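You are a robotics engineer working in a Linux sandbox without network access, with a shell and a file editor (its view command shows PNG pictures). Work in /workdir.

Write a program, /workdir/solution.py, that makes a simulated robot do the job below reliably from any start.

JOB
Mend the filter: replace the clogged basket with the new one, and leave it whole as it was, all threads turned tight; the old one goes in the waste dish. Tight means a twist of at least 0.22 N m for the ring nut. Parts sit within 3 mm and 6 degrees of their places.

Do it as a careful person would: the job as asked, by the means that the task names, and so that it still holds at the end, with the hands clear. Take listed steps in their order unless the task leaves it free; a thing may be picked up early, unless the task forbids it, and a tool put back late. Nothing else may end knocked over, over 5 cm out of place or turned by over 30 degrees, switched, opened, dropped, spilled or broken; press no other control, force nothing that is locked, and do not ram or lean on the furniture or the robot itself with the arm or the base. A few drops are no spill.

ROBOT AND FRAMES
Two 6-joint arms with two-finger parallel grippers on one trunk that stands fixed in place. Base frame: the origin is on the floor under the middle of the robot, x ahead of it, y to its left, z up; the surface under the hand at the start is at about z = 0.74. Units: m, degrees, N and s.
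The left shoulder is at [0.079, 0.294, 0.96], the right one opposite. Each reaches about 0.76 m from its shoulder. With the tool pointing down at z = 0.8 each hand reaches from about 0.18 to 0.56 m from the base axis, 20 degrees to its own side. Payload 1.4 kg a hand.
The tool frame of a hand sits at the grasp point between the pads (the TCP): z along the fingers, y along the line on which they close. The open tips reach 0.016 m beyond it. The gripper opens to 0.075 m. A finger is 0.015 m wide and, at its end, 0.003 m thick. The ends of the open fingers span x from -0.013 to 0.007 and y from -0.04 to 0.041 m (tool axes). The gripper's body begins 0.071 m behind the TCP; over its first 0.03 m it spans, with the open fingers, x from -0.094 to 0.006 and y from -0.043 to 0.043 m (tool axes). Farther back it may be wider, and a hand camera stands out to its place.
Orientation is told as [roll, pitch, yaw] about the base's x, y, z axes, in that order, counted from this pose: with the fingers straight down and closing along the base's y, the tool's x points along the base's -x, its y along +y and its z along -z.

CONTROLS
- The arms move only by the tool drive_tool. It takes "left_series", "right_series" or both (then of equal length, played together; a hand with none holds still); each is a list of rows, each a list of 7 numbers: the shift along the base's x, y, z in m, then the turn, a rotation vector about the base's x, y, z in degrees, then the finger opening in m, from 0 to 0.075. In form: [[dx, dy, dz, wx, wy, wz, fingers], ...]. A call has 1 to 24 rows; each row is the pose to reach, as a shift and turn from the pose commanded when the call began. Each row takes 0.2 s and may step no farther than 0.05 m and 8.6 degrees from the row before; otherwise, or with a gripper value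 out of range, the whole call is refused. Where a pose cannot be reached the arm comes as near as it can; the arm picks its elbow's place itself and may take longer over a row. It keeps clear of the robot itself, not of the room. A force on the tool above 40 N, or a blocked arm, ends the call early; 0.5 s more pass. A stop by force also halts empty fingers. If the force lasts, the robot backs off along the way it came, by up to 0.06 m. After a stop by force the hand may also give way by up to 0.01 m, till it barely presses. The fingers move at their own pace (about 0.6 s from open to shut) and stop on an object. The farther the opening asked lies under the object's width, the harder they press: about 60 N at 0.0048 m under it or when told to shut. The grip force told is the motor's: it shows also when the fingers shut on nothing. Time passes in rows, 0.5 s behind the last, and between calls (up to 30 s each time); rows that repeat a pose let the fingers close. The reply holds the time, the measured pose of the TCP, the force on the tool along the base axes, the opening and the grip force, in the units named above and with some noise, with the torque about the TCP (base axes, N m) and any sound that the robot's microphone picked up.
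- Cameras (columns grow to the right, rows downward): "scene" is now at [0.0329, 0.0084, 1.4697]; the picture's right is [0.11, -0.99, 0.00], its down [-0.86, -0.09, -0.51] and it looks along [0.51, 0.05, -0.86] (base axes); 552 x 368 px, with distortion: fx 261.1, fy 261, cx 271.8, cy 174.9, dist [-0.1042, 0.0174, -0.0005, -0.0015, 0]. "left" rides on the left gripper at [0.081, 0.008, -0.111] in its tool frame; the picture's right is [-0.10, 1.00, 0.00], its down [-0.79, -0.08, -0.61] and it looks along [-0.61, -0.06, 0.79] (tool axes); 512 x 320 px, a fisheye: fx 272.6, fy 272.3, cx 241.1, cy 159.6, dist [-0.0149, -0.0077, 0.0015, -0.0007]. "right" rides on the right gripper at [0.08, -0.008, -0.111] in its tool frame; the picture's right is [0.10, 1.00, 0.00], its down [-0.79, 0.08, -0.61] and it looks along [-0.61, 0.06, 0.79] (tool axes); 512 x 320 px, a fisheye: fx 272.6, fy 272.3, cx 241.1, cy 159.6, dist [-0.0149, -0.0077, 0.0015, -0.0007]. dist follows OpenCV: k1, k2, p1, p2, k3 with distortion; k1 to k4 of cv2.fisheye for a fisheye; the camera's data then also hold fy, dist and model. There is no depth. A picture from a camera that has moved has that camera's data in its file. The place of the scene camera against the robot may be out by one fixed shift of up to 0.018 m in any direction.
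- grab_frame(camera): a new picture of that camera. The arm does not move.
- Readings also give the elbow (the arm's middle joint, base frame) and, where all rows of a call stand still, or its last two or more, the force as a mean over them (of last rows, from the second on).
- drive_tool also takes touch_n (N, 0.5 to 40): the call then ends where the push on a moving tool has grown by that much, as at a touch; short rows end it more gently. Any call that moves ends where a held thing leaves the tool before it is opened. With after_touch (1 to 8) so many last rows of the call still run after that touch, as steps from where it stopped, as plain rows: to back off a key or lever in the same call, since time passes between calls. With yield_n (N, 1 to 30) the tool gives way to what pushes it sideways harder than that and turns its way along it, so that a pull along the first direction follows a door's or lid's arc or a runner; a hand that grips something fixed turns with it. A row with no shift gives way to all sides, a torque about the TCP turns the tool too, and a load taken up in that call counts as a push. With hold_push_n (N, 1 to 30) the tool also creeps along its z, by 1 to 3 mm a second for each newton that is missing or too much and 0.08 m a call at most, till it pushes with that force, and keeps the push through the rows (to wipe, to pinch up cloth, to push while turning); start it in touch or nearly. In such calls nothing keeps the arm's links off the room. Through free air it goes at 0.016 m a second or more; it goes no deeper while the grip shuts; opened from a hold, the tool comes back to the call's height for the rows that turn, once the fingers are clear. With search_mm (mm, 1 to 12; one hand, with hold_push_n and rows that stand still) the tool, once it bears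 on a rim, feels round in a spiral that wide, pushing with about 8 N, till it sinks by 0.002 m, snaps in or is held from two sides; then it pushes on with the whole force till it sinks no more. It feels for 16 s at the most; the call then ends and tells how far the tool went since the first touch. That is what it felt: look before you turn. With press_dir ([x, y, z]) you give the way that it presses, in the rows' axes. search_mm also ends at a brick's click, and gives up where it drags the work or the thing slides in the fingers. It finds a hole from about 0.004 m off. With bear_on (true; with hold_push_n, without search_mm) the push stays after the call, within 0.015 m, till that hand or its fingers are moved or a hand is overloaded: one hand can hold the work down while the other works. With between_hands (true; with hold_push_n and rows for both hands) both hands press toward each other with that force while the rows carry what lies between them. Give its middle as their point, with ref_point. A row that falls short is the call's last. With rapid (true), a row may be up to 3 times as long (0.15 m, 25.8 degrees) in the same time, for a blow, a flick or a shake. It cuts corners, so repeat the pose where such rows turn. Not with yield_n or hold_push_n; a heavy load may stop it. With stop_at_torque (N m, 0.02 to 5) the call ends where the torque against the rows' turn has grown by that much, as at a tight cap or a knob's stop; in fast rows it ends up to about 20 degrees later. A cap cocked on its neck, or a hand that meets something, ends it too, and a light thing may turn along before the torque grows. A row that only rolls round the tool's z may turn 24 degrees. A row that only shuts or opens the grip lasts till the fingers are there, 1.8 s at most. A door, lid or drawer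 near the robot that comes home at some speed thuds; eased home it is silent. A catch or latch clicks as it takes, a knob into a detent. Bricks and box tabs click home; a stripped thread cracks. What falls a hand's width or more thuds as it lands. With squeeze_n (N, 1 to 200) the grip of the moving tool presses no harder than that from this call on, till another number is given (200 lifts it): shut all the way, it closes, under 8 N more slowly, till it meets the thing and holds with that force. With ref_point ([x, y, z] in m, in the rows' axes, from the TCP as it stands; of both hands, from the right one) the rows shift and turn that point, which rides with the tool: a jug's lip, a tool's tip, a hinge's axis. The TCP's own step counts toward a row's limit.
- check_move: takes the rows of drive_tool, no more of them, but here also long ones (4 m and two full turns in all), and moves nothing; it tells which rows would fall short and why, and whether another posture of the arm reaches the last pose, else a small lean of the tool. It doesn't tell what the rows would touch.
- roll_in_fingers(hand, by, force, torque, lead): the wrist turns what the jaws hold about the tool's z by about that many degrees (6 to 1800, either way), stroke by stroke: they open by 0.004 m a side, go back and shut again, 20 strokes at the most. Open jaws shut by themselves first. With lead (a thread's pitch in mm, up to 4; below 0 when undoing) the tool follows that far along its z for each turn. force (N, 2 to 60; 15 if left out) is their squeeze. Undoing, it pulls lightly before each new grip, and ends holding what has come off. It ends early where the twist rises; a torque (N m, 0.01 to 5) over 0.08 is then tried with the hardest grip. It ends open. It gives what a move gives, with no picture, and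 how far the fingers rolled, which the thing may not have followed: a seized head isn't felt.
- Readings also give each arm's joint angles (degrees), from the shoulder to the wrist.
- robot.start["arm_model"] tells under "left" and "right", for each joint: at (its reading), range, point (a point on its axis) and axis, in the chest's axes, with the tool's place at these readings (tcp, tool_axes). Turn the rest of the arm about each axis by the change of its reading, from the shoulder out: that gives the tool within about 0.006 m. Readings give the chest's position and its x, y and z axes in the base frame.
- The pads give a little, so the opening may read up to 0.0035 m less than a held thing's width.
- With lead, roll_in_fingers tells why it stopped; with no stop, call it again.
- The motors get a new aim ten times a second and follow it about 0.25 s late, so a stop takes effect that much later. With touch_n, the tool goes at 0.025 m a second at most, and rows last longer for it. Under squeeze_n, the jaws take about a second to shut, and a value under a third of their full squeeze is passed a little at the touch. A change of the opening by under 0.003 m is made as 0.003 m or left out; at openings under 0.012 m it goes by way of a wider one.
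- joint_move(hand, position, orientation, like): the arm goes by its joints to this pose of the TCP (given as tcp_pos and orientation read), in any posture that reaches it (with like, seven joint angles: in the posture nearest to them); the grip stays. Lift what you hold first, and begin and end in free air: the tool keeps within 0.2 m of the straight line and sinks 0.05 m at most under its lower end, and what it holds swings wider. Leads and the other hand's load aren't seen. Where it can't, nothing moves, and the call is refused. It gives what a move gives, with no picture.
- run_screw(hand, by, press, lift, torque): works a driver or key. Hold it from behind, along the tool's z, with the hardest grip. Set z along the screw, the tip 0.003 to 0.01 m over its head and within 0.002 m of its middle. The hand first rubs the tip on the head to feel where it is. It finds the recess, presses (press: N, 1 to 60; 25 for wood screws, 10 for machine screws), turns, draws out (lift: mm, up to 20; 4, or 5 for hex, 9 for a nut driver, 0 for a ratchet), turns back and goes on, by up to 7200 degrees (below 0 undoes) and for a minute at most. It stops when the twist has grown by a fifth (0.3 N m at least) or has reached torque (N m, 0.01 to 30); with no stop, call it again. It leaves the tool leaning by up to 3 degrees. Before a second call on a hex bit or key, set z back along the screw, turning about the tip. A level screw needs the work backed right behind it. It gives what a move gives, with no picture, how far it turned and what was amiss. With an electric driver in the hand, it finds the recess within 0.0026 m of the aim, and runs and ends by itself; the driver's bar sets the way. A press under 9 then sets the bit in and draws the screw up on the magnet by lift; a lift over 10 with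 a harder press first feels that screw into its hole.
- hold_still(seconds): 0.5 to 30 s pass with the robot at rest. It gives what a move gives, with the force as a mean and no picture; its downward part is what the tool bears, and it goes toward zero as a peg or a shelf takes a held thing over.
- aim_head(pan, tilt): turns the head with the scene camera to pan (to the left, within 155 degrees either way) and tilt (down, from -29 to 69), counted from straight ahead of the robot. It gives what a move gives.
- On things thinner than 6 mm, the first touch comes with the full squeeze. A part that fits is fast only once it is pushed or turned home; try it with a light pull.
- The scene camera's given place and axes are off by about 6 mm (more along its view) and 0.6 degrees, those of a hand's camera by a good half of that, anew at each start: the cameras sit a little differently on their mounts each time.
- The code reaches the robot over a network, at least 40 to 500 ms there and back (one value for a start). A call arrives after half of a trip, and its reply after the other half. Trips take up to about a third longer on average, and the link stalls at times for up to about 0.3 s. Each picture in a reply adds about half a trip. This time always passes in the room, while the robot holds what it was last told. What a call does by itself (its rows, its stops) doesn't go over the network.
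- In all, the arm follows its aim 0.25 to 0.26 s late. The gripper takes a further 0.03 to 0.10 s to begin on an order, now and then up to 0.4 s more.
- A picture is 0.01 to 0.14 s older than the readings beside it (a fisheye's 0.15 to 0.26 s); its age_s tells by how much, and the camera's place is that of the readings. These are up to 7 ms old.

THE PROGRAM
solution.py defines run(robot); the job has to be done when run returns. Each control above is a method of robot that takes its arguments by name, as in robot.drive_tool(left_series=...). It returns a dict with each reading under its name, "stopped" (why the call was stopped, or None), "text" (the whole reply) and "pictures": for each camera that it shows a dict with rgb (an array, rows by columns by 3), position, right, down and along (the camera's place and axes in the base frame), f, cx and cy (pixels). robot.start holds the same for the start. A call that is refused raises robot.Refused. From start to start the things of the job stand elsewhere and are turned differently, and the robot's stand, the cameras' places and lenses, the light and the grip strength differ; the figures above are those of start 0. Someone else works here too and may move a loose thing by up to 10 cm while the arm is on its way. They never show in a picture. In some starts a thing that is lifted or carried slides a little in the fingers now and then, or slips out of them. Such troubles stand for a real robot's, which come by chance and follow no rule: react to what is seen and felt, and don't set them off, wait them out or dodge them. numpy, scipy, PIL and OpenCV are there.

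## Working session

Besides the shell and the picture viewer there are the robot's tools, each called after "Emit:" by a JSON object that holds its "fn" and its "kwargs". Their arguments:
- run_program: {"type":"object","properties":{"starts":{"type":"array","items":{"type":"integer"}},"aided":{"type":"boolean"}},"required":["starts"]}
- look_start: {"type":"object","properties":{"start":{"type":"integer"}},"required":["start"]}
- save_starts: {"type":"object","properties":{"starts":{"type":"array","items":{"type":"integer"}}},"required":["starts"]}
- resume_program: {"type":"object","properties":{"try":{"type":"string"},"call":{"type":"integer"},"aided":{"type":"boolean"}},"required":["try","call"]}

Start 0 reads:
time: 0.0
left_tcp_pos: [0.3369, 0.2058, 0.9712]
left_orientation: [0.0, 0.0, -0.1]
left_wrist_force: [0.0, -0.2, -0.2]
left_torque: [-0.02, 0.0, -0.02]
left_width: 0.075
left_finger_force: 0.0
left_joint angles: [16.3, 13.6, 0.0, 91.3, 75.1, 90.0, 16.3]
left_elbow: [0.1389, 0.277, 1.2169]
right_tcp_pos: [0.2679, -0.0516, 0.9715]
right_orientation: [-0.2, -0.1, 0.1]
right_wrist_force: [-0.4, -0.5, 0.1]
right_torque: [-0.01, 0.01, -0.02]
right_width: 0.075
right_finger_force: 0.1
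right_joint angles: [44.7, 18.1, 0.0, 85.5, 76.5, 90.2, 44.5]
right_elbow: [0.1319, -0.2281, 1.2111]
chest position: [0.0002, 0.0001, 0.9601]
chest axes: [[1.0, -0.0004, 0.0], [0.0004, 1.0, 0.0], [0.0, 0.0, 1.0]]
head pan, tilt: [6.1, 59.5]
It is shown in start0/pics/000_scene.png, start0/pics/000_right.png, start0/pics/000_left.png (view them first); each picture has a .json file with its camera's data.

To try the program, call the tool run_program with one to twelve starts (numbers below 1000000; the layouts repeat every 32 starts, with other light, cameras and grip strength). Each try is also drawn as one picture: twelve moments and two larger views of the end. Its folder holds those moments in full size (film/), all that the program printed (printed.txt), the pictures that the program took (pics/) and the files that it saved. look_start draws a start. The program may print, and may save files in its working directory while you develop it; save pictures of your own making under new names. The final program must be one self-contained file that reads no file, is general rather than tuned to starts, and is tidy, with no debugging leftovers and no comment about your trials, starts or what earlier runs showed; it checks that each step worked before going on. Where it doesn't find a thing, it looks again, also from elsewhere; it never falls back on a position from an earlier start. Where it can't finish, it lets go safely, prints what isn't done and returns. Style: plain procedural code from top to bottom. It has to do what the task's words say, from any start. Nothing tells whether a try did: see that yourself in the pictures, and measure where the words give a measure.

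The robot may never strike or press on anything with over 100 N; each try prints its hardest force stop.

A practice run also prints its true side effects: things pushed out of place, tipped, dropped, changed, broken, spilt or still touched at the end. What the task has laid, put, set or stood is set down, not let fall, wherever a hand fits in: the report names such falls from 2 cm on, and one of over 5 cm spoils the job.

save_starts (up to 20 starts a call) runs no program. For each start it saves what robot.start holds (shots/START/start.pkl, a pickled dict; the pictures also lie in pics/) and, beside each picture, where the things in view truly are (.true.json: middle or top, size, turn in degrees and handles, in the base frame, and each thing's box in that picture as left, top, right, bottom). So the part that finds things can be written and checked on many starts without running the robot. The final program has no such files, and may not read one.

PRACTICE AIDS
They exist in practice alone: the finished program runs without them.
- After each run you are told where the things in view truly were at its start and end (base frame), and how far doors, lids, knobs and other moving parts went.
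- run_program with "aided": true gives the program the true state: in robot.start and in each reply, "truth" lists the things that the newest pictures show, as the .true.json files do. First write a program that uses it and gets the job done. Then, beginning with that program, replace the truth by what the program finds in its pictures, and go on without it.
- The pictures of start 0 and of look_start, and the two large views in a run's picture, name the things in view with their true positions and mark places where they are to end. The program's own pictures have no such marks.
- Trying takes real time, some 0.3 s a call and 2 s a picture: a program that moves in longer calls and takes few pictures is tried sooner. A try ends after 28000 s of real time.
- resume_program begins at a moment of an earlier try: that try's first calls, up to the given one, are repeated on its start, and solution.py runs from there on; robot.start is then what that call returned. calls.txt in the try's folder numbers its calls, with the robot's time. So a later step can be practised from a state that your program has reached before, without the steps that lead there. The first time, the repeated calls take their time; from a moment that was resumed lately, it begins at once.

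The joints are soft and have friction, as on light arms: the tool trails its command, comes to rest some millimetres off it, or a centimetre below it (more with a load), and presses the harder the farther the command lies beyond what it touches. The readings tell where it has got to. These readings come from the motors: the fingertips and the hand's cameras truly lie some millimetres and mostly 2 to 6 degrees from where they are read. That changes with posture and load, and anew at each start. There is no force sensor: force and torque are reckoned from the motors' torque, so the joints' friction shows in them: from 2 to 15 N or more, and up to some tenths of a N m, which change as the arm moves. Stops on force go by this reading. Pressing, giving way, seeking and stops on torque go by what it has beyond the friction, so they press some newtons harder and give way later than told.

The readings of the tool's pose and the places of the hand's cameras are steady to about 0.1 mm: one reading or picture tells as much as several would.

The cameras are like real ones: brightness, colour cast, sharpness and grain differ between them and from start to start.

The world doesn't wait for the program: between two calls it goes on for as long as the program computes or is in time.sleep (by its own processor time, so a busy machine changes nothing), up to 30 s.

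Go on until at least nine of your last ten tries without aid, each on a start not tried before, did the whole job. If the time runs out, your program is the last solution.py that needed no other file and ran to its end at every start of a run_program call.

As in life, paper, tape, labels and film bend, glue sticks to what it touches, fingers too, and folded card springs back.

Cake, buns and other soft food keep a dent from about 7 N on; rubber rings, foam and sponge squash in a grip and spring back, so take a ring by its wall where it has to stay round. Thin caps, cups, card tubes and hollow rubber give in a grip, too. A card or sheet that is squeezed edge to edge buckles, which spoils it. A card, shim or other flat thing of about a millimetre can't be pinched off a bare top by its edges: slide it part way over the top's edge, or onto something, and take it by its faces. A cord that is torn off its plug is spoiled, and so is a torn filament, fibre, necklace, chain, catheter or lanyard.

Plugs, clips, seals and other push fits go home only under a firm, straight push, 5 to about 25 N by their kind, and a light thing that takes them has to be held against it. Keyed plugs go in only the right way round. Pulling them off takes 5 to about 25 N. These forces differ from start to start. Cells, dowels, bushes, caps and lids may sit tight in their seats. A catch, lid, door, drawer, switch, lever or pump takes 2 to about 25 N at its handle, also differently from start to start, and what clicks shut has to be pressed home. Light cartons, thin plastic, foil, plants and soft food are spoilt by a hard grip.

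```bash
cd /workdir; ls -laR . | head -50; cat start0/pics/*.json; nproc; free -g; python3 -c "import cv2, scipy, numpy; print(cv2.__version__, scipy.__version__, numpy.__version__)"
```

```text
.:
total 16
drwxr-xr-x  4 agent agent 4096 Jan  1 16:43 .
drwxr-xr-x 22 root  root  4096 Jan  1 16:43 ..
drwxr-xr-x  2 agent agent 4096 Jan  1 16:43 pics
drwxr-xr-x  3 agent agent 4096 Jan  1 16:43 start0

./pics:
total 8
drwxr-xr-x 2 agent agent 4096 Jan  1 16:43 .
drwxr-xr-x 4 agent agent 4096 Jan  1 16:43 ..

./start0:
total 12
drwxr-xr-x 3 agent agent 4096 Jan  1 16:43 .
drwxr-xr-x 4 agent agent 4096 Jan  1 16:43 ..
drwxr-xr-x 2 agent agent 4096 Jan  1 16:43 pics

./start0/pics:
total 740
drwxr-xr-x 2 agent agent   4096 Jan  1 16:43 .
drwxr-xr-x 3 agent agent   4096 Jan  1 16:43 ..
-rw-r--r-- 1 agent agent    277 Jan  1  1970 000_left.json
-rw-r--r-- 1 agent agent 213441 Jan  1  1970 000_left.png
-rw-r--r-- 1 agent agent    272 Jan  1  1970 000_right.json
-rw-r--r-- 1 agent agent 208391 Jan  1  1970 000_right.png
-rw-r--r-- 1 agent agent    278 Jan  1  1970 000_scene.json
-rw-r--r-- 1 agent agent 308132 Jan  1  1970 000_scene.png
{"position": [0.2579, 0.2134, 1.0816], "right": [0.0994, 0.9951, 0.0015], "down": [0.7862, -0.0794, 0.6128], "along": [0.6099, -0.0597, -0.7903], "f": 272.6, "cx": 241.1, "cy": 159.6, "fy": 272.3, "dist": [-0.0149, -0.0077, 0.0015, -0.0007], "model": "fisheye", "age_s": 0.181}{"position": [0.1873, -0.06, 1.0819], "right": [-0.0995, 0.9951, -0.0021], "down": [0.786, 0.0799, 0.613], "along": [0.6102, 0.0593, -0.79], "f": 272.6, "cx": 241.1, "cy": 159.6, "fy": 272.3, "dist": [-0.0149, -0.0077, 0.0015, -0.0007], "model": "fisheye", "age_s": 0.188}{"position": [0.0329, 0.0084, 1.4697], "right": [0.1058, -0.9944, 0.0], "down": [-0.8564, -0.0911, -0.5081],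 "along": [0.5053, 0.0538, -0.8613], "f": 261.1, "cx": 271.8, "cy": 174.9, "fy": 261.0, "dist": [-0.1042, 0.0174, -0.0005, -0.0015, 0], "model": "radial", "age_s": 0.113}2
               total        used        free      shared  buff/cache   available
Mem:               3           0           3           0           0           3
Swap:              0           0           0
4.12.0 1.16.1 2.3.5
```

View /workdir/start0/pics/000_scene.png

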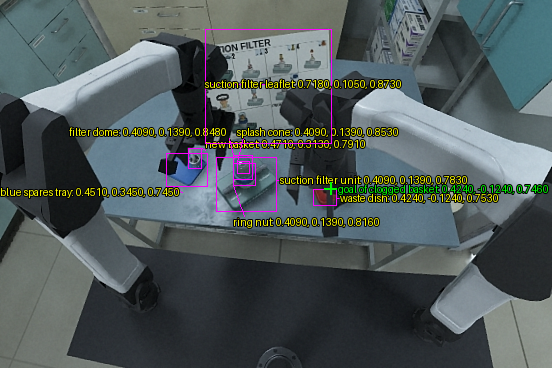

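View /workdir/start0/pics/000_right.png

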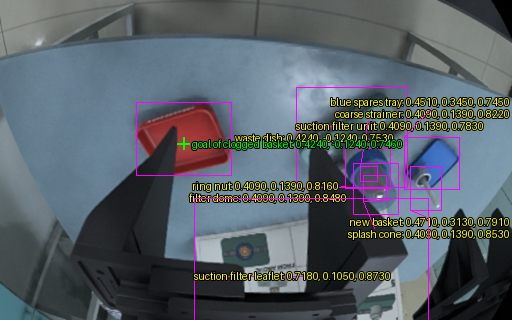

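View /workdir/start0/pics/000_left.png

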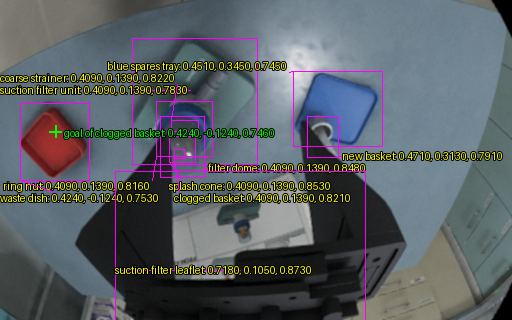

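Emit:
{"fn": "save_starts", "kwargs": {"starts": [0,1,2,3,4,5,6,7,8,9,10,11,12,13,14,15]}}

```text
shots/0: start.pkl, pics/000_scene.true.json, pics/000_right.true.json, pics/000_left.true.json
shots/1: start.pkl, pics/000_scene.true.json, pics/000_right.true.json, pics/000_left.true.json
shots/2: start.pkl, pics/000_scene.true.json, pics/000_right.true.json, pics/000_left.true.json
shots/3: start.pkl, pics/000_scene.true.json, pics/000_right.true.json, pics/000_left.true.json
shots/4: start.pkl, pics/000_scene.true.json, pics/000_right.true.json, pics/000_left.true.json
shots/5: start.pkl, pics/000_scene.true.json, pics/000_right.true.json, pics/000_left.true.json
shots/6: start.pkl, pics/000_scene.true.json, pics/000_right.true.json, pics/000_left.true.json
shots/7: start.pkl, pics/000_scene.true.json, pics/000_right.true.json, pics/000_left.true.json
shots/8: start.pkl, pics/000_scene.true.json, pics/000_right.true.json, pics/000_left.true.json
shots/9: start.pkl, pics/000_scene.true.json, pics/000_right.true.json, pics/000_left.true.json
shots/10: start.pkl, pics/000_scene.true.json, pics/000_right.true.json, pics/000_left.true.json
shots/11: start.pkl, pics/000_scene.true.json, pics/000_right.true.json, pics/000_left.true.json
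shots/12: start.pkl, pics/000_scene.true.json, pics/000_right.true.json, pics/000_left.true.json
shots/13: start.pkl, pics/000_scene.true.json, pics/000_right.true.json, pics/000_left.true.json
shots/14: start.pkl, pics/000_scene.true.json, pics/000_right.true.json, pics/000_left.true.json
shots/15: start.pkl, pics/000_scene.true.json, pics/000_right.true.json, pics/000_left.true.json
```

Emit:
{"fn": "save_starts", "kwargs": {"starts": [16,17,18,19,20,21,22,23,24,25,26,27,28,29,30,31]}}

```text
shots/16: start.pkl, pics/000_scene.true.json, pics/000_right.true.json, pics/000_left.true.json
shots/17: start.pkl, pics/000_scene.true.json, pics/000_right.true.json, pics/000_left.true.json
shots/18: start.pkl, pics/000_scene.true.json, pics/000_right.true.json, pics/000_left.true.json
shots/19: start.pkl, pics/000_scene.true.json, pics/000_right.true.json, pics/000_left.true.json
shots/20: start.pkl, pics/000_scene.true.json, pics/000_right.true.json, pics/000_left.true.json
shots/21: start.pkl, pics/000_scene.true.json, pics/000_right.true.json, pics/000_left.true.json
shots/22: start.pkl, pics/000_scene.true.json, pics/000_right.true.json, pics/000_left.true.json
shots/23: start.pkl, pics/000_scene.true.json, pics/000_right.true.json, pics/000_left.true.json
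shots/24: start.pkl, pics/000_scene.true.json, pics/000_right.true.json, pics/000_left.true.json
shots/25: start.pkl, pics/000_scene.true.json, pics/000_right.true.json, pics/000_left.true.json
shots/26: start.pkl, pics/000_scene.true.json, pics/000_right.true.json, pics/000_left.true.json
shots/27: start.pkl, pics/000_scene.true.json, pics/000_right.true.json, pics/000_left.true.json
shots/28: start.pkl, pics/000_scene.true.json, pics/000_right.true.json, pics/000_left.true.json
shots/29: start.pkl, pics/000_scene.true.json, pics/000_right.true.json, pics/000_left.true.json
shots/30: start.pkl, pics/000_scene.true.json, pics/000_right.true.json, pics/000_left.true.json
shots/31: start.pkl, pics/000_scene.true.json, pics/000_right.true.json, pics/000_left.true.json
```

```bash
cd /workdir; ls -R shots/0; cat shots/0/pics/*.true.json; python3 -c "
import pickle
s=pickle.load(open('shots/0/start.pkl','rb'))
for k,v in s.items():
    if k=='pictures':
        for c,p in v.items():
            print(c,{a:(b if a!='rgb' else b.shape) for a,b in p.items()})
    else: print(k,repr(v))
"
```

```text
shots/0:
pics
start.pkl

shots/0/pics:
000_left.json
000_left.png
000_left.true.json
000_right.json
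000_right.png
000_right.true.json
000_scene.json
000_scene.png
000_scene.true.json
{"time_s": 0.0, "things": [{"name": "suction filter unit", "centre": [0.409, 0.139, 0.783], "size": [0.16, 0.11, 0.086], "yaw": -46.0, "tilt": 0, "foot_top_z": [0.74, 0.826], "box": [132, 38, 257, 164]}, {"name": "new basket", "centre": [0.471, 0.313, 0.791], "size": [0.035, 0.035, 0.09], "yaw": -157.0, "tilt": 0, "foot_top_z": [0.746, 0.836], "box": [307, 116, 338, 157]}, {"name": "coarse strainer", "centre": [0.409, 0.139, 0.822], "size": [0.035, 0.035, 0.044], "yaw": -46.0, "tilt": 0, "foot_top_z": [0.8, 0.844], "box": [171, 120, 198, 136]}, {"name": "splash cone", "centre": [0.409, 0.139, 0.853], "size": [0.033, 0.033, 0.019], "yaw": -46.0, "tilt": 0, "foot_top_z": [0.844, 0.863], "box": [169, 131, 195, 162]}, {"name": "filter dome", "centre": [0.409, 0.139, 0.848], "size": [0.053, 0.053, 0.055], "yaw": -46.0, "tilt": 0, "foot_top_z": [0.821, 0.876], "box": [160, 116, 204, 177]}, {"name": "ring nut", "centre": [0.409, 0.139, 0.816], "size": [0.062, 0.062, 0.023], "yaw": -46.0, "tilt": 0, "foot_top_z": [0.805, 0.828], "box": [156, 101, 212, 156]}, {"name": "clogged basket", "centre": [0.409, 0.139, 0.821], "size": [0.035, 0.035, 0.09], "yaw": -46.0, "tilt": 0, "foot_top_z": [0.776, 0.866], "box": [174, 149, 184, 158]}, {"name": "waste dish", "top": [0.424, -0.124, 0.746], "size": [0.114, 0.094], "yaw": -69.0}, {"name": "waste dish", "centre": [0.424, -0.124, 0.753], "size": [0.12, 0.1, 0.027], "yaw": -69.0, "tilt": 0, "foot_top_z": [0.74, 0.767], "box": [20, 103, 89, 180]}, {"name": "blue spares tray", "centre": [0.451, 0.345, 0.745], "size": [0.11, 0.1, 0.011], "yaw": -112.0, "tilt": 0, "foot_top_z": [0.74, 0.751], "box": [293, 71, 382, 146]}, {"name": "suction filter leaflet", "centre":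 [0.718, 0.105, 0.873], "size": [0.42, 0.193, 0.265], "yaw": -71.0, "tilt": 0, "foot_top_z": [0.74, 1.005], "box": [115, 171, 365, 364]}]}{"time_s": 0.0, "things": [{"name": "suction filter unit", "centre": [0.409, 0.139, 0.783], "size": [0.16, 0.11, 0.086], "yaw": -46.0, "tilt": 0, "foot_top_z": [0.74, 0.826], "box": [296, 87, 407, 187]}, {"name": "new basket", "centre": [0.471, 0.313, 0.791], "size": [0.035, 0.035, 0.09], "yaw": -157.0, "tilt": 0, "foot_top_z": [0.746, 0.836], "box": [410, 166, 441, 210]}, {"name": "coarse strainer", "centre": [0.409, 0.139, 0.822], "size": [0.035, 0.035, 0.044], "yaw": -46.0, "tilt": 0, "foot_top_z": [0.8, 0.844], "box": [360, 166, 377, 181]}, {"name": "splash cone", "centre": [0.409, 0.139, 0.853], "size": [0.033, 0.033, 0.019], "yaw": -46.0, "tilt": 0, "foot_top_z": [0.844, 0.863], "box": [363, 175, 386, 201]}, {"name": "filter dome", "centre": [0.409, 0.139, 0.848], "size": [0.053, 0.053, 0.055], "yaw": -46.0, "tilt": 0, "foot_top_z": [0.821, 0.876], "box": [353, 163, 398, 214]}, {"name": "ring nut", "centre": [0.409, 0.139, 0.816], "size": [0.062, 0.062, 0.023], "yaw": -46.0, "tilt": 0, "foot_top_z": [0.805, 0.828], "box": [345, 148, 390, 188]}, {"name": "clogged basket", "centre": [0.409, 0.139, 0.821], "size": [0.035, 0.035, 0.09], "yaw": -46.0, "tilt": 0, "foot_top_z": [0.776, 0.866]}, {"name": "waste dish", "top": [0.424, -0.124, 0.746], "size": [0.114, 0.094], "yaw": -69.0}, {"name": "waste dish", "centre": [0.424, -0.124, 0.753], "size": [0.12, 0.1, 0.027], "yaw": -69.0, "tilt": 0, "foot_top_z": [0.74, 0.767], "box": [136, 102, 231, 175]}, {"name": "blue spares tray", "centre": [0.451, 0.345, 0.745], "size": [0.11, 0.1, 0.011], "yaw": -112.0, "tilt": 0, "foot_top_z": [0.74, 0.751], "box": [404, 137, 459, 189]}, {"name": "suction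 filter leaflet", "centre": [0.718, 0.105, 0.873], "size": [0.42, 0.193, 0.265], "yaw": -71.0, "tilt": 0, "foot_top_z": [0.74, 1.005], "box": [194, 198, 428, 359]}]}{"time_s": 0.0, "things": [{"name": "suction filter unit", "centre": [0.409, 0.139, 0.783], "size": [0.16, 0.11, 0.086], "yaw": -46.0, "tilt": 0, "foot_top_z": [0.74, 0.826], "box": [216, 157, 276, 211]}, {"name": "new basket", "centre": [0.471, 0.313, 0.791], "size": [0.035, 0.035, 0.09], "yaw": -157.0, "tilt": 0, "foot_top_z": [0.746, 0.836], "box": [188, 148, 201, 168]}, {"name": "coarse strainer", "centre": [0.409, 0.139, 0.822], "size": [0.035, 0.035, 0.044], "yaw": -46.0, "tilt": 0, "foot_top_z": [0.8, 0.844]}, {"name": "splash cone", "centre": [0.409, 0.139, 0.853], "size": [0.033, 0.033, 0.019], "yaw": -46.0, "tilt": 0, "foot_top_z": [0.844, 0.863], "box": [237, 161, 249, 173]}, {"name": "filter dome", "centre": [0.409, 0.139, 0.848], "size": [0.053, 0.053, 0.055], "yaw": -46.0, "tilt": 0, "foot_top_z": [0.821, 0.876], "box": [233, 155, 252, 179]}, {"name": "ring nut", "centre": [0.409, 0.139, 0.816], "size": [0.062, 0.062, 0.023], "yaw": -46.0, "tilt": 0, "foot_top_z": [0.805, 0.828], "box": [233, 163, 255, 185]}, {"name": "clogged basket", "centre": [0.409, 0.139, 0.821], "size": [0.035, 0.035, 0.09], "yaw": -46.0, "tilt": 0, "foot_top_z": [0.776, 0.866]}, {"name": "waste dish", "top": [0.424, -0.124, 0.746], "size": [0.114, 0.094], "yaw": -69.0}, {"name": "waste dish", "centre": [0.424, -0.124, 0.753], "size": [0.12, 0.1, 0.027], "yaw": -69.0, "tilt": 0, "foot_top_z": [0.74, 0.767], "box": [313, 189, 336, 205]}, {"name": "blue spares tray", "centre": [0.451, 0.345, 0.745], "size": [0.11, 0.1, 0.011], "yaw": -112.0, "tilt": 0, "foot_top_z": [0.74, 0.751], "box": [166, 153, 207, 186]}, {"name": "suction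 filter leaflet", "centre": [0.718, 0.105, 0.873], "size": [0.42, 0.193, 0.265], "yaw": -71.0, "tilt": 0, "foot_top_z": [0.74, 1.005], "box": [205, 29, 331, 143]}]}stopped None
text 'time: 0.0\nleft_tcp_pos: [0.3369, 0.2058, 0.9712]\nleft_orientation: [0.0, 0.0, -0.1]\nleft_wrist_force: [0.0, -0.2, -0.2]\nleft_torque: [-0.02, 0.0, -0.02]\nleft_width: 0.075\nleft_finger_force: 0.0\nleft_joint angles: [16.3, 13.6, 0.0, 91.3, 75.1, 90.0, 16.3]\nleft_elbow: [0.1389, 0.277, 1.2169]\nright_tcp_pos: [0.2679, -0.0516, 0.9715]\nright_orientation: [-0.2, -0.1, 0.1]\nright_wrist_force: [-0.4, -0.5, 0.1]\nright_torque: [-0.01, 0.01, -0.02]\nright_width: 0.075\nright_finger_force: 0.1\nright_joint angles: [44.7, 18.1, 0.0, 85.5, 76.5, 90.2, 44.5]\nright_elbow: [0.1319, -0.2281, 1.2111]\nchest position: [0.0002, 0.0001, 0.9601]\nchest axes: [[1.0, -0.0004, 0.0], [0.0004, 1.0, 0.0], [0.0, 0.0, 1.0]]\nhead pan, tilt: [6.1, 59.5]'
time 0.0
left_tcp_pos [0.3369, 0.2058, 0.9712]
left_orientation [0.0, 0.0, -0.1]
left_wrist_force [0.0, -0.2, -0.2]
left_torque [-0.02, 0.0, -0.02]
left_width 0.075
left_finger_force 0.0
left_joint angles [16.3, 13.6, 0.0, 91.3, 75.1, 90.0, 16.3]
left_elbow [0.1389, 0.277, 1.2169]
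right_tcp_pos [0.2679, -0.0516, 0.9715]
right_orientation [-0.2, -0.1, 0.1]
right_wrist_force [-0.4, -0.5, 0.1]
right_torque [-0.01, 0.01, -0.02]
right_width 0.075
right_finger_force 0.1
right_joint angles [44.7, 18.1, 0.0, 85.5, 76.5, 90.2, 44.5]
right_elbow [0.1319, -0.2281, 1.2111]
chest position [0.0002, 0.0001, 0.9601]
chest axes [[1.0, -0.0004, 0.0], [0.0004, 1.0, 0.0], [0.0, 0.0, 1.0]]
head pan, tilt [6.1, 59.5]
scene {'position': array([0.0329, 0.0084, 1.4697]), 'right': array([ 0.1058, -0.9944,  0.    ]), 'down': array([-0.8564, -0.0911, -0.5081]), 'along': array([ 0.5053,  0.0538, -0.8613]), 'f': 261.1, 'cx': 271.8, 'cy': 174.9, 'fy': 261.0, 'dist': array([-0.1042,  0.0174, -0.0005, -0.0015,  0.    ]), 'model': 'radial', 'age_s': 0.113, 'rgb': (368, 552, 3)}
right {'position': array([ 0.1873, -0.06  ,  1.0819]), 'right': array([-0.0995,  0.9951, -0.0021]), 'down': array([0.786 , 0.0799, 0.613 ]), 'along': array([ 0.6102,  0.0593, -0.79  ]), 'f': 272.6, 'cx': 241.1, 'cy': 159.6, 'fy': 272.3, 'dist': array([-0.0149, -0.0077,  0.0015, -0.0007]), 'model': 'fisheye', 'age_s': 0.188, 'rgb': (320, 512, 3)}
left {'position': array([0.2579, 0.2134, 1.0816]), 'right': array([0.0994, 0.9951, 0.0015]), 'down': array([ 0.7862, -0.0794,  0.6128]), 'along': array([ 0.6099, -0.0597, -0.7903]), 'f': 272.6, 'cx': 241.1, 'cy': 159.6, 'fy': 272.3, 'dist': array([-0.0149, -0.0077,  0.0015, -0.0007]), 'model': 'fisheye', 'age_s': 0.181, 'rgb': (320, 512, 3)}
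arm_model {'left': {'at': [16.34, 13.59, 0.01, 91.31, 75.06, 89.98, 16.28], 'range': [[-148.0, 173.0], [-88.0, 118.0], [0.0, 0.0], [2.0, 175.0], [-88.0, 88.0], [2.0, 178.0], [-118.0, 118.0]], 'point': [[0.06, 0.3, -0.0409], [0.0792, 0.2943, 0.0], [0.0792, 0.2943, 0.0], [0.1387, 0.2769, 0.2566], [0.3807, 0.206, 0.2516], [0.4187, 0.1949, 0.1776], [0.3808, 0.2059, 0.1423]], 'axis': [[0.0, 0.0, -1.0], [0.2813, 0.9596, 0.0], [0.0, 0.0, 0.0], [0.2813, 0.9596, 0.0], [0.2813, 0.9596, 0.0], [0.9596, -0.2813, 0.0008], [-0.0006, 0.0006, 1.0]], 'slides': [False, False, False, False, False, False, False], 'tcp': [0.3369, 0.2059, 0.0113], 'tool_axes': [[-1.0, 0.001, -0.0006], [0.001, 1.0, -0.0006], [0.0006, -0.0006, -1.0]]}, 'right': {'at': [44.7, 18.11, 0.0, 85.48, 76.52, 90.19, 44.54], 'range': [[-148.0, 173.0], [-88.0, 118.0], [0.0, 0.0], [2.0, 175.0], [-88.0, 88.0], [2.0, 178.0], [-118.0, 118.0]], 'point': [[0.06, -0.3, -0.0409], [0.0742, -0.2859, 0.0], [0.0742, -0.2859, 0.0], [0.1325, -0.2282, 0.2509], [0.3118, -0.0508, 0.2517], [0.3398, -0.0231, 0.1776], [0.3117, -0.051, 0.1424]], 'axis': [[0.0, 0.0, 1.0], [-0.7034, 0.7107, 0.0], [0.0, 0.0, 0.0], [-0.7034, 0.7107, 0.0], [-0.7034, 0.7107, 0.0], [-0.7107, -0.7034, 0.002], [0.0009, -0.0037, -1.0]], 'slides': [False, False, False, False, False, False, False], 'tcp': [0.2679, -0.0516, 0.0113], 'tool_axes': [[-1.0, -0.0029, -0.0009], [-0.0029, 1.0, -0.0037], [0.0009, -0.0037, -1.0]]}}
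```

```bash
cd /workdir; python3 -c "
import json,pickle
import numpy as np
for s in range(32):
    T={}
    for c in ['scene','left','right']:
        for t in json.load(open(f'shots/{s}/pics/000_{c}.true.json'))['things']:
            if 'centre' in t: T[t['name']]=t
    st=pickle.load(open(f'shots/{s}/start.pkl','rb'))
    print(s, st['left_tcp_pos'], st['right_tcp_pos'], st['head pan, tilt'], st['chest position'])
    for n,t in T.items(): print('    ',n,t['centre'],t['size'],t['yaw'],t['foot_top_z'])
" | head -150
python3 -c "
import cv2,numpy as np
ims=[cv2.imread(f'/workdir/shots/{s}/pics/000_scene.png') for s in range(12)]
print([i.shape for i in ims])
"

```

```text
0 [0.3369, 0.2058, 0.9712] [0.2679, -0.0516, 0.9715] [6.1, 59.5] [0.0002, 0.0001, 0.9601]
     suction filter unit [0.409, 0.139, 0.783] [0.16, 0.11, 0.086] -46.0 [0.74, 0.826]
     new basket [0.471, 0.313, 0.791] [0.035, 0.035, 0.09] -157.0 [0.746, 0.836]
     coarse strainer [0.409, 0.139, 0.822] [0.035, 0.035, 0.044] -46.0 [0.8, 0.844]
     splash cone [0.409, 0.139, 0.853] [0.033, 0.033, 0.019] -46.0 [0.844, 0.863]
     filter dome [0.409, 0.139, 0.848] [0.053, 0.053, 0.055] -46.0 [0.821, 0.876]
     ring nut [0.409, 0.139, 0.816] [0.062, 0.062, 0.023] -46.0 [0.805, 0.828]
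     clogged basket [0.409, 0.139, 0.821] [0.035, 0.035, 0.09] -46.0 [0.776, 0.866]
     waste dish [0.424, -0.124, 0.753] [0.12, 0.1, 0.027] -69.0 [0.74, 0.767]
     blue spares tray [0.451, 0.345, 0.745] [0.11, 0.1, 0.011] -112.0 [0.74, 0.751]
     suction filter leaflet [0.718, 0.105, 0.873] [0.42, 0.193, 0.265] -71.0 [0.74, 1.005]
1 [0.2895, 0.1658, 1.0234] [0.3143, -0.1115, 0.9715] [5.5, 57.9] [-0.0001, 0.0, 0.96]
     suction filter unit [0.491, 0.118, 0.783] [0.16, 0.11, 0.086] -87.0 [0.74, 0.826]
     new basket [0.49, 0.356, 0.791] [0.035, 0.035, 0.09] -34.0 [0.746, 0.836]
     coarse strainer [0.491, 0.118, 0.822] [0.035, 0.035, 0.044] -87.0 [0.8, 0.844]
     splash cone [0.491, 0.118, 0.853] [0.033, 0.033, 0.019] -87.0 [0.844, 0.863]
     filter dome [0.491, 0.118, 0.848] [0.053, 0.053, 0.055] -87.0 [0.821, 0.876]
     ring nut [0.491, 0.118, 0.816] [0.062, 0.062, 0.023] -87.0 [0.805, 0.828]
     waste dish [0.43, -0.169, 0.753] [0.12, 0.1, 0.027] -113.0 [0.74, 0.767]
     blue spares tray [0.509, 0.333, 0.745] [0.11, 0.1, 0.011] -78.0 [0.74, 0.751]
2 [0.2937, 0.159, 0.9718] [0.315, -0.1082, 0.9718] [4.2, 57.0] [-0.0, -0.0001, 0.9601]
     suction filter unit [0.516, 0.087, 0.783] [0.16, 0.11, 0.086] -98.0 [0.74, 0.826]
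     new basket [0.497, 0.242, 0.791] [0.035, 0.035, 0.09] 138.0 [0.746, 0.836]
     coarse strainer [0.516, 0.087, 0.822] [0.035, 0.035, 0.044] -98.0 [0.8, 0.844]
     splash cone [0.516, 0.087, 0.853] [0.033, 0.033, 0.019] -98.0 [0.844, 0.863]
     filter dome [0.516, 0.087, 0.848] [0.053, 0.053, 0.055] -98.0 [0.821, 0.876]
     ring nut [0.516, 0.087, 0.816] [0.062, 0.062, 0.023] -98.0 [0.805, 0.828]
     waste dish [0.439, -0.194, 0.753] [0.12, 0.1, 0.027] -87.0 [0.74, 0.767]
     blue spares tray [0.518, 0.272, 0.745] [0.11, 0.1, 0.011] -100.0 [0.74, 0.751]
3 [0.3128, 0.1195, 0.9716] [0.3001, -0.1467, 1.0141] [6.3, 54.8] [0.0, -0.0, 0.96]
     suction filter unit [0.502, 0.03, 0.783] [0.16, 0.11, 0.086] -98.0 [0.74, 0.826]
     new basket [0.576, 0.269, 0.791] [0.035, 0.035, 0.09] 18.0 [0.746, 0.836]
     coarse strainer [0.502, 0.03, 0.822] [0.035, 0.035, 0.044] -98.0 [0.8, 0.844]
     splash cone [0.502, 0.03, 0.853] [0.033, 0.033, 0.019] -98.0 [0.844, 0.863]
     filter dome [0.502, 0.03, 0.848] [0.053, 0.053, 0.055] -98.0 [0.821, 0.876]
     ring nut [0.502, 0.03, 0.816] [0.062, 0.062, 0.023] -98.0 [0.805, 0.828]
     blue spares tray [0.557, 0.27, 0.745] [0.11, 0.1, 0.011] -86.0 [0.74, 0.751]
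     waste dish [0.565, -0.226, 0.753] [0.12, 0.1, 0.027] -112.0 [0.74, 0.767]
4 [0.3431, 0.1915, 0.9721] [0.2647, -0.0698, 1.0116] [6.8, 55.8] [-0.0, 0.0002, 0.9601]
     suction filter unit [0.513, 0.132, 0.783] [0.16, 0.11, 0.086] -143.0 [0.74, 0.826]
     new basket [0.572, 0.335, 0.791] [0.035, 0.035, 0.09] -35.0 [0.746, 0.836]
     coarse strainer [0.513, 0.132, 0.822] [0.035, 0.035, 0.044] -143.0 [0.8, 0.844]
     splash cone [0.513, 0.132, 0.853] [0.033, 0.033, 0.019] -143.0 [0.844, 0.863]
     filter dome [0.513, 0.132, 0.848] [0.053, 0.053, 0.055] -143.0 [0.821, 0.876]
     ring nut [0.513, 0.132, 0.816] [0.062, 0.062, 0.023] -143.0 [0.805, 0.828]
     blue spares tray [0.561, 0.351, 0.745] [0.11, 0.1, 0.011] -62.0 [0.74, 0.751]
     waste dish [0.513, -0.121, 0.753] [0.12, 0.1, 0.027] -108.0 [0.74, 0.767]
5 [0.3458, 0.1884, 0.9718] [0.2675, -0.0564, 0.9716] [14.7, 57.0] [0.0001, 0.0001, 0.9599]
     suction filter unit [0.488, 0.094, 0.783] [0.16, 0.11, 0.086] -82.0 [0.74, 0.826]
     new basket [0.504, 0.384, 0.791] [0.035, 0.035, 0.09] 56.0 [0.746, 0.836]
     splash cone [0.488, 0.094, 0.853] [0.033, 0.033, 0.019] -82.0 [0.844, 0.863]
     filter dome [0.488, 0.094, 0.848] [0.053, 0.053, 0.055] -82.0 [0.821, 0.876]
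     ring nut [0.488, 0.094, 0.816] [0.062, 0.062, 0.023] -82.0 [0.805, 0.828]
     waste dish [0.492, -0.102, 0.753] [0.12, 0.1, 0.027] -57.0 [0.74, 0.767]
     blue spares tray [0.533, 0.4, 0.745] [0.11, 0.1, 0.011] -105.0 [0.74, 0.751]
6 [0.2974, 0.1515, 0.972] [0.3152, -0.1079, 0.972] [7.0, 57.4] [0.0, 0.0, 0.96]
     suction filter unit [0.486, 0.116, 0.783] [0.16, 0.11, 0.086] -111.0 [0.74, 0.826]
     new basket [0.54, 0.403, 0.791] [0.035, 0.035, 0.09] -133.0 [0.746, 0.836]
     coarse strainer [0.486, 0.116, 0.822] [0.035, 0.035, 0.044] -111.0 [0.8, 0.844]
     splash cone [0.486, 0.116, 0.853] [0.033, 0.033, 0.019] -111.0 [0.844, 0.863]
     filter dome [0.486, 0.116, 0.848] [0.053, 0.053, 0.055] -111.0 [0.821, 0.876]
     ring nut [0.486, 0.116, 0.816] [0.062, 0.062, 0.023] -111.0 [0.805, 0.828]
     waste dish [0.465, -0.104, 0.753] [0.12, 0.1, 0.027] -88.0 [0.74, 0.767]
     blue spares tray [0.526, 0.4, 0.745] [0.11, 0.1, 0.011] -88.0 [0.74, 0.751]
7 [0.2802, 0.1834, 1.0092] [0.2631, -0.0717, 0.998] [7.1, 55.6] [-0.0001, -0.0, 0.9599]
     suction filter unit [0.54, 0.166, 0.783] [0.16, 0.11, 0.086] -119.0 [0.74, 0.826]
     new basket [0.46, 0.346, 0.791] [0.035, 0.035, 0.09] -56.0 [0.746, 0.836]
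     coarse strainer [0.54, 0.166, 0.822] [0.035, 0.035, 0.044] -119.0 [0.8, 0.844]
     splash cone [0.54, 0.166, 0.853] [0.033, 0.033, 0.019] -119.0 [0.844, 0.863]
     filter dome [0.54, 0.166, 0.848] [0.053, 0.053, 0.055] -119.0 [0.821, 0.876]
     ring nut [0.54, 0.166, 0.816] [0.062, 0.062, 0.023] -119.0 [0.805, 0.828]
     waste dish [0.474, -0.069, 0.753] [0.12, 0.1, 0.027] -115.0 [0.74, 0.767]
     blue spares tray [0.476, 0.378, 0.745] [0.11, 0.1, 0.011] -100.0 [0.74, 0.751]
8 [0.297, 0.1528, 0.9721] [0.3146, -0.1094, 0.9717] [14.2, 55.4] [-0.0001, 0.0001, 0.96]
     suction filter unit [0.511, 0.084, 0.783] [0.16, 0.11, 0.086] -87.0 [0.74, 0.826]
     new basket [0.495, 0.34, 0.791] [0.035, 0.035, 0.09] 102.0 [0.746, 0.836]
     coarse strainer [0.511, 0.084, 0.822] [0.035, 0.035, 0.044] -87.0 [0.8, 0.844]
     splash cone [0.511, 0.084, 0.853] [0.033, 0.033, 0.019] -87.0 [0.844, 0.863]
     filter dome [0.511, 0.084, 0.848] [0.053, 0.053, 0.055] -87.0 [0.821, 0.876]
     ring nut [0.511, 0.084, 0.816] [0.062, 0.062, 0.023] -87.0 [0.805, 0.828]
     waste dish [0.569, -0.089, 0.753] [0.12, 0.1, 0.027] -96.0 [0.74, 0.767]
     blue spares tray [0.478, 0.371, 0.745] [0.11, 0.1, 0.011] -75.0 [0.74, 0.751]
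9 [0.3117, 0.1182, 0.9715] [0.308, -0.1263, 0.9719] [5.1, 59.8] [-0.0001, 0.0, 0.9601]
     suction filter unit [0.509, 0.018, 0.783] [0.16, 0.11, 0.086] -109.0 [0.74, 0.826]
     new basket [0.377, 0.306, 0.791] [0.035, 0.035, 0.09] 27.0 [0.746, 0.836]
     coarse strainer [0.509, 0.018, 0.822] [0.035, 0.035, 0.044] -109.0 [0.8, 0.844]
     splash cone [0.509, 0.018, 0.853] [0.033, 0.033, 0.019] -109.0 [0.844, 0.863]
     filter dome [0.509, 0.018, 0.848] [0.053, 0.053, 0.055] -109.0 [0.821, 0.876]
     ring nut [0.509, 0.018, 0.816] [0.062, 0.062, 0.023] -109.0 [0.805, 0.828]
     waste dish [0.368, -0.201, 0.753] [0.12, 0.1, 0.027] -97.0 [0.74, 0.767]
     blue spares tray [0.394, 0.277, 0.745] [0.11, 0.1, 0.011] -81.0 [0.74, 0.751]
     suction filter leaflet [0.721, 0.037, 0.873] [0.42, 0.193, 0.265] -95.0 [0.74, 1.005]
10 [0.3301, 0.2167, 0.9719] [0.2701, -0.0409, 0.9713] [11.7, 56.9] [0.0, -0.0, 0.96]
     suction filter unit [0.444, 0.169, 0.783] [0.16, 0.11, 0.086] -81.0 [0.74, 0.826]
     new basket [0.494, 0.307, 0.791] [0.035, 0.035, 0.09] -44.0 [0.746, 0.836]
     coarse strainer [0.444, 0.169, 0.822] [0.035, 0.035, 0.044] -81.0 [0.8, 0.844]
     splash cone [0.444, 0.169, 0.853] [0.033, 0.033, 0.019] -81.0 [0.844, 0.863]
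     filter dome [0.444, 0.169, 0.848] [0.053, 0.053, 0.055] -81.0 [0.821, 0.876]
     ring nut [0.444, 0.169, 0.816] [0.062, 0.062, 0.023] -81.0 [0.805, 0.828]
     blue spares tray [0.503, 0.346, 0.745] [0.11, 0.1, 0.011] -70.0 [0.74, 0.751]
     waste dish [0.553, -0.174, 0.753] [0.12, 0.1, 0.027] -101.0 [0.74, 0.767]
11 [0.2931, 0.2641, 1.0183] [0.271, -0.0276, 0.9717] [16.9, 56.0] [-0.0001, 0.0001, 0.96]
     suction filter unit [0.535, 0.248, 0.783] [0.16, 0.11, 0.086] -132.0 [0.74, 0.826]
     new basket [0.473, 0.417, 0.791] [0.035, 0.035, 0.09] 56.0 [0.746, 0.836]
     coarse strainer [0.535, 0.248, 0.822] [0.035, 0.035, 0.044] -132.0 [0.8, 0.844]
     splash cone [0.535, 0.248, 0.853] [0.033, 0.033, 0.019] -132.0 [0.844, 0.863]
     filter dome [0.535, 0.248, 0.848] [0.053, 0.053, 0.055] -132.0 [0.821, 0.876]
     ring nut [0.535, 0.248, 0.816] [0.062, 0.062, 0.023] -132.0 [0.805, 0.828]
     waste dish [0.469, -0.021, 0.753] [0.12, 0.1, 0.027] -59.0 [0.74, 0.767]
     blue spares tray [0.449, 0.443, 0.745] [0.11, 0.1, 0.011] -62.0 [0.74, 0.751]
12 [0.2931, 0.1599, 1.013] [0.3097, -0.1224, 0.9714] [8.9, 55.6] [0.0001, -0.0, 0.96]
     suction filter unit [0.506, 0.069, 0.783] [0.16, 0.11, 0.086] -139.0 [0.74, 0.826]
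     new basket [0.608, 0.353, 0.791] [0.035, 0.035, 0.09] -32.0 [0.746, 0.836]
     coarse strainer [0.506, 0.069, 0.822] [0.035, 0.035, 0.044] -139.0 [0.8, 0.844]
     splash cone [0.506, 0.069, 0.853] [0.033, 0.033, 0.019] -139.0 [0.844, 0.863]
     filter dome [0.506, 0.069, 0.848] [0.053, 0.053, 0.055] -139.0 [0.821, 0.876]
     ring nut [0.506, 0.069, 0.816] [0.062, 0.062, 0.023] -139.0 [0.805, 0.828]
     waste dish [0.617, -0.145, 0.753] [0.12, 0.1, 0.027] -69.0 [0.74, 0.767]
13 [0.2581, 0.0872, 0.993] [0.2562, -0.0922, 1.0072] [3.1, 58.7] [-0.0, 0.0, 0.9602]
     suction filter unit [0.496, 0.03, 0.783] [0.16, 0.11, 0.086] -116.0 [0.74, 0.826]
     new basket [0.434, 0.26, 0.791] [0.035, 0.035, 0.09] -78.0 [0.746, 0.836]
     coarse strainer [0.496, 0.03, 0.822] [0.035, 0.035, 0.044] -116.0 [0.8, 0.844]
     splash cone [0.496, 0.03, 0.853] [0.033, 0.033, 0.019] -116.0 [0.844, 0.863]
     filter dome [0.496, 0.03, 0.848] [0.053, 0.053, 0.055] -116.0 [0.821, 0.876]
     ring nut [0.496, 0.03, 0.816] [0.062, 0.062, 0.023] -116.0 [0.805, 0.828]
     blue spares tray [0.425, 0.242, 0.745] [0.11, 0.1, 0.011] -73.0 [0.74, 0.751]
     waste dish [0.419, -0.261, 0.753] [0.12, 0.1, 0.027] -124.0 [0.74, 0.767]
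14 [0.3189, 0.1009, 0.9719] [0.3143, -0.1102, 0.9717] [10.5, 57.5] [0.0, 0.0, 0.96]
     suction filter unit [0.506, 0.029, 0.783] [0.16, 0.11, 0.086] -140.0 [0.74, 0.826]
     new basket [0.487, 0.263, 0.791] [0.035, 0.035, 0.09] 51.0 [0.746, 0.836]
     coarse strainer [0.506, 0.029, 0.822] [0.035, 0.035, 0.044] -140.0 [0.8, 0.844]
     splash cone [0.506, 0.029, 0.853] [0.033, 0.033, 0.019] -140.0 [0.844, 0.863]
     filter dome [0.506, 0.029, 0.848] [0.053, 0.053, 0.055] -140.0 [0.821, 0.876]
     ring nut [0.506, 0.029, 0.816] [0.062, 0.062, 0.023] -140.0 [0.805, 0.828]
     waste dish [0.512, -0.199, 0.753] [0.12, 0.1, 0.027] -89.0 [0.74, 0.767]
     blue spares tray [0.484, 0.297, 0.745] [0.11, 0.1, 0.011] -62.0 [0.74, 0.751]
15 [0.2792, 0.1831, 1.0323] [0.2715, -0.0329, 0.9715] [10.9, 56.1] [0.0001, 0.0001, 0.9601]
     suction filter unit [0.494, 0.152, 0.783] [0.16, 0.11, 0.086] -96.0 [0.74, 0.826]
     new basket [0.477, 0.361, 0.791] [0.035, 0.035, 0.09] -50.0 [0.746, 0.836]
     coarse strainer [0.494, 0.152, 0.822] [0.035, 0.035, 0.044] -96.0 [0.8, 0.844]
     splash cone [0.494, 0.152, 0.853] [0.033, 0.033, 0.019] -97.0 [0.844, 0.863]
     filter dome [0.494, 0.152, 0.848] [0.053, 0.053, 0.055] -96.0 [0.821, 0.876]
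     ring nut [0.494, 0.152, 0.816] [0.062, 0.062, 0.023] -96.0 [0.805, 0.828]
     waste dish [0.495, -0.125, 0.753] [0.12, 0.1, 0.027] -85.0 [0.74, 0.767]
     blue spares tray [0.465, 0.372, 0.745] [0.11, 0.1, 0.011] -117.0 [0.74, 0.751]
16 [0.309, 0.1284, 0.9716] [0.3134, -0.1163, 0.9716] [0.4, 55.5] [0.0001, -0.0002, 0.96]
     suction filter unit [0.522, 0.068, 0.783] [0.16, 0.11, 0.086] -86.0 [0.74, 0.826]
     new basket [0.52, 0.306, 0.791] [0.035, 0.035, 0.09] 52.0 [0.746, 0.836]
     coarse strainer [0.522, 0.068, 0.822] [0.035, 0.035, 0.044] -86.0 [0.8, 0.844]
     splash cone [0.522, 0.068, 0.853] [0.033, 0.033, 0.019] -86.0 [0.844, 0.863]
[(368, 552, 3), (368, 552, 3), (368, 552, 3), (368, 552, 3), (368, 552, 3), (368, 552, 3), (368, 552, 3), (368, 552, 3), (368, 552, 3), (368, 552, 3), (368, 552, 3), (368, 552, 3)]Exception ignored on flushing sys.stdout:
BrokenPipeError: [Errno 32] Broken pipe
```

```bash
cd /workdir; mkdir -p tmp; python3 -c "
import cv2,numpy as np
ims=[cv2.imread(f'/workdir/shots/{s}/pics/000_scene.png') for s in range(12)]
cv2.imwrite('tmp/a.png',np.vstack([np.hstack(ims[i*3:i*3+3]) for i in range(4)]))
im=cv2.imread('shots/0/pics/000_scene.png')[20:230,140:360]
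cv2.imwrite('tmp/b.png',cv2.resize(im,None,fx=5,fy=5,interpolation=cv2.INTER_CUBIC))
"

```

```text
(no output)
```

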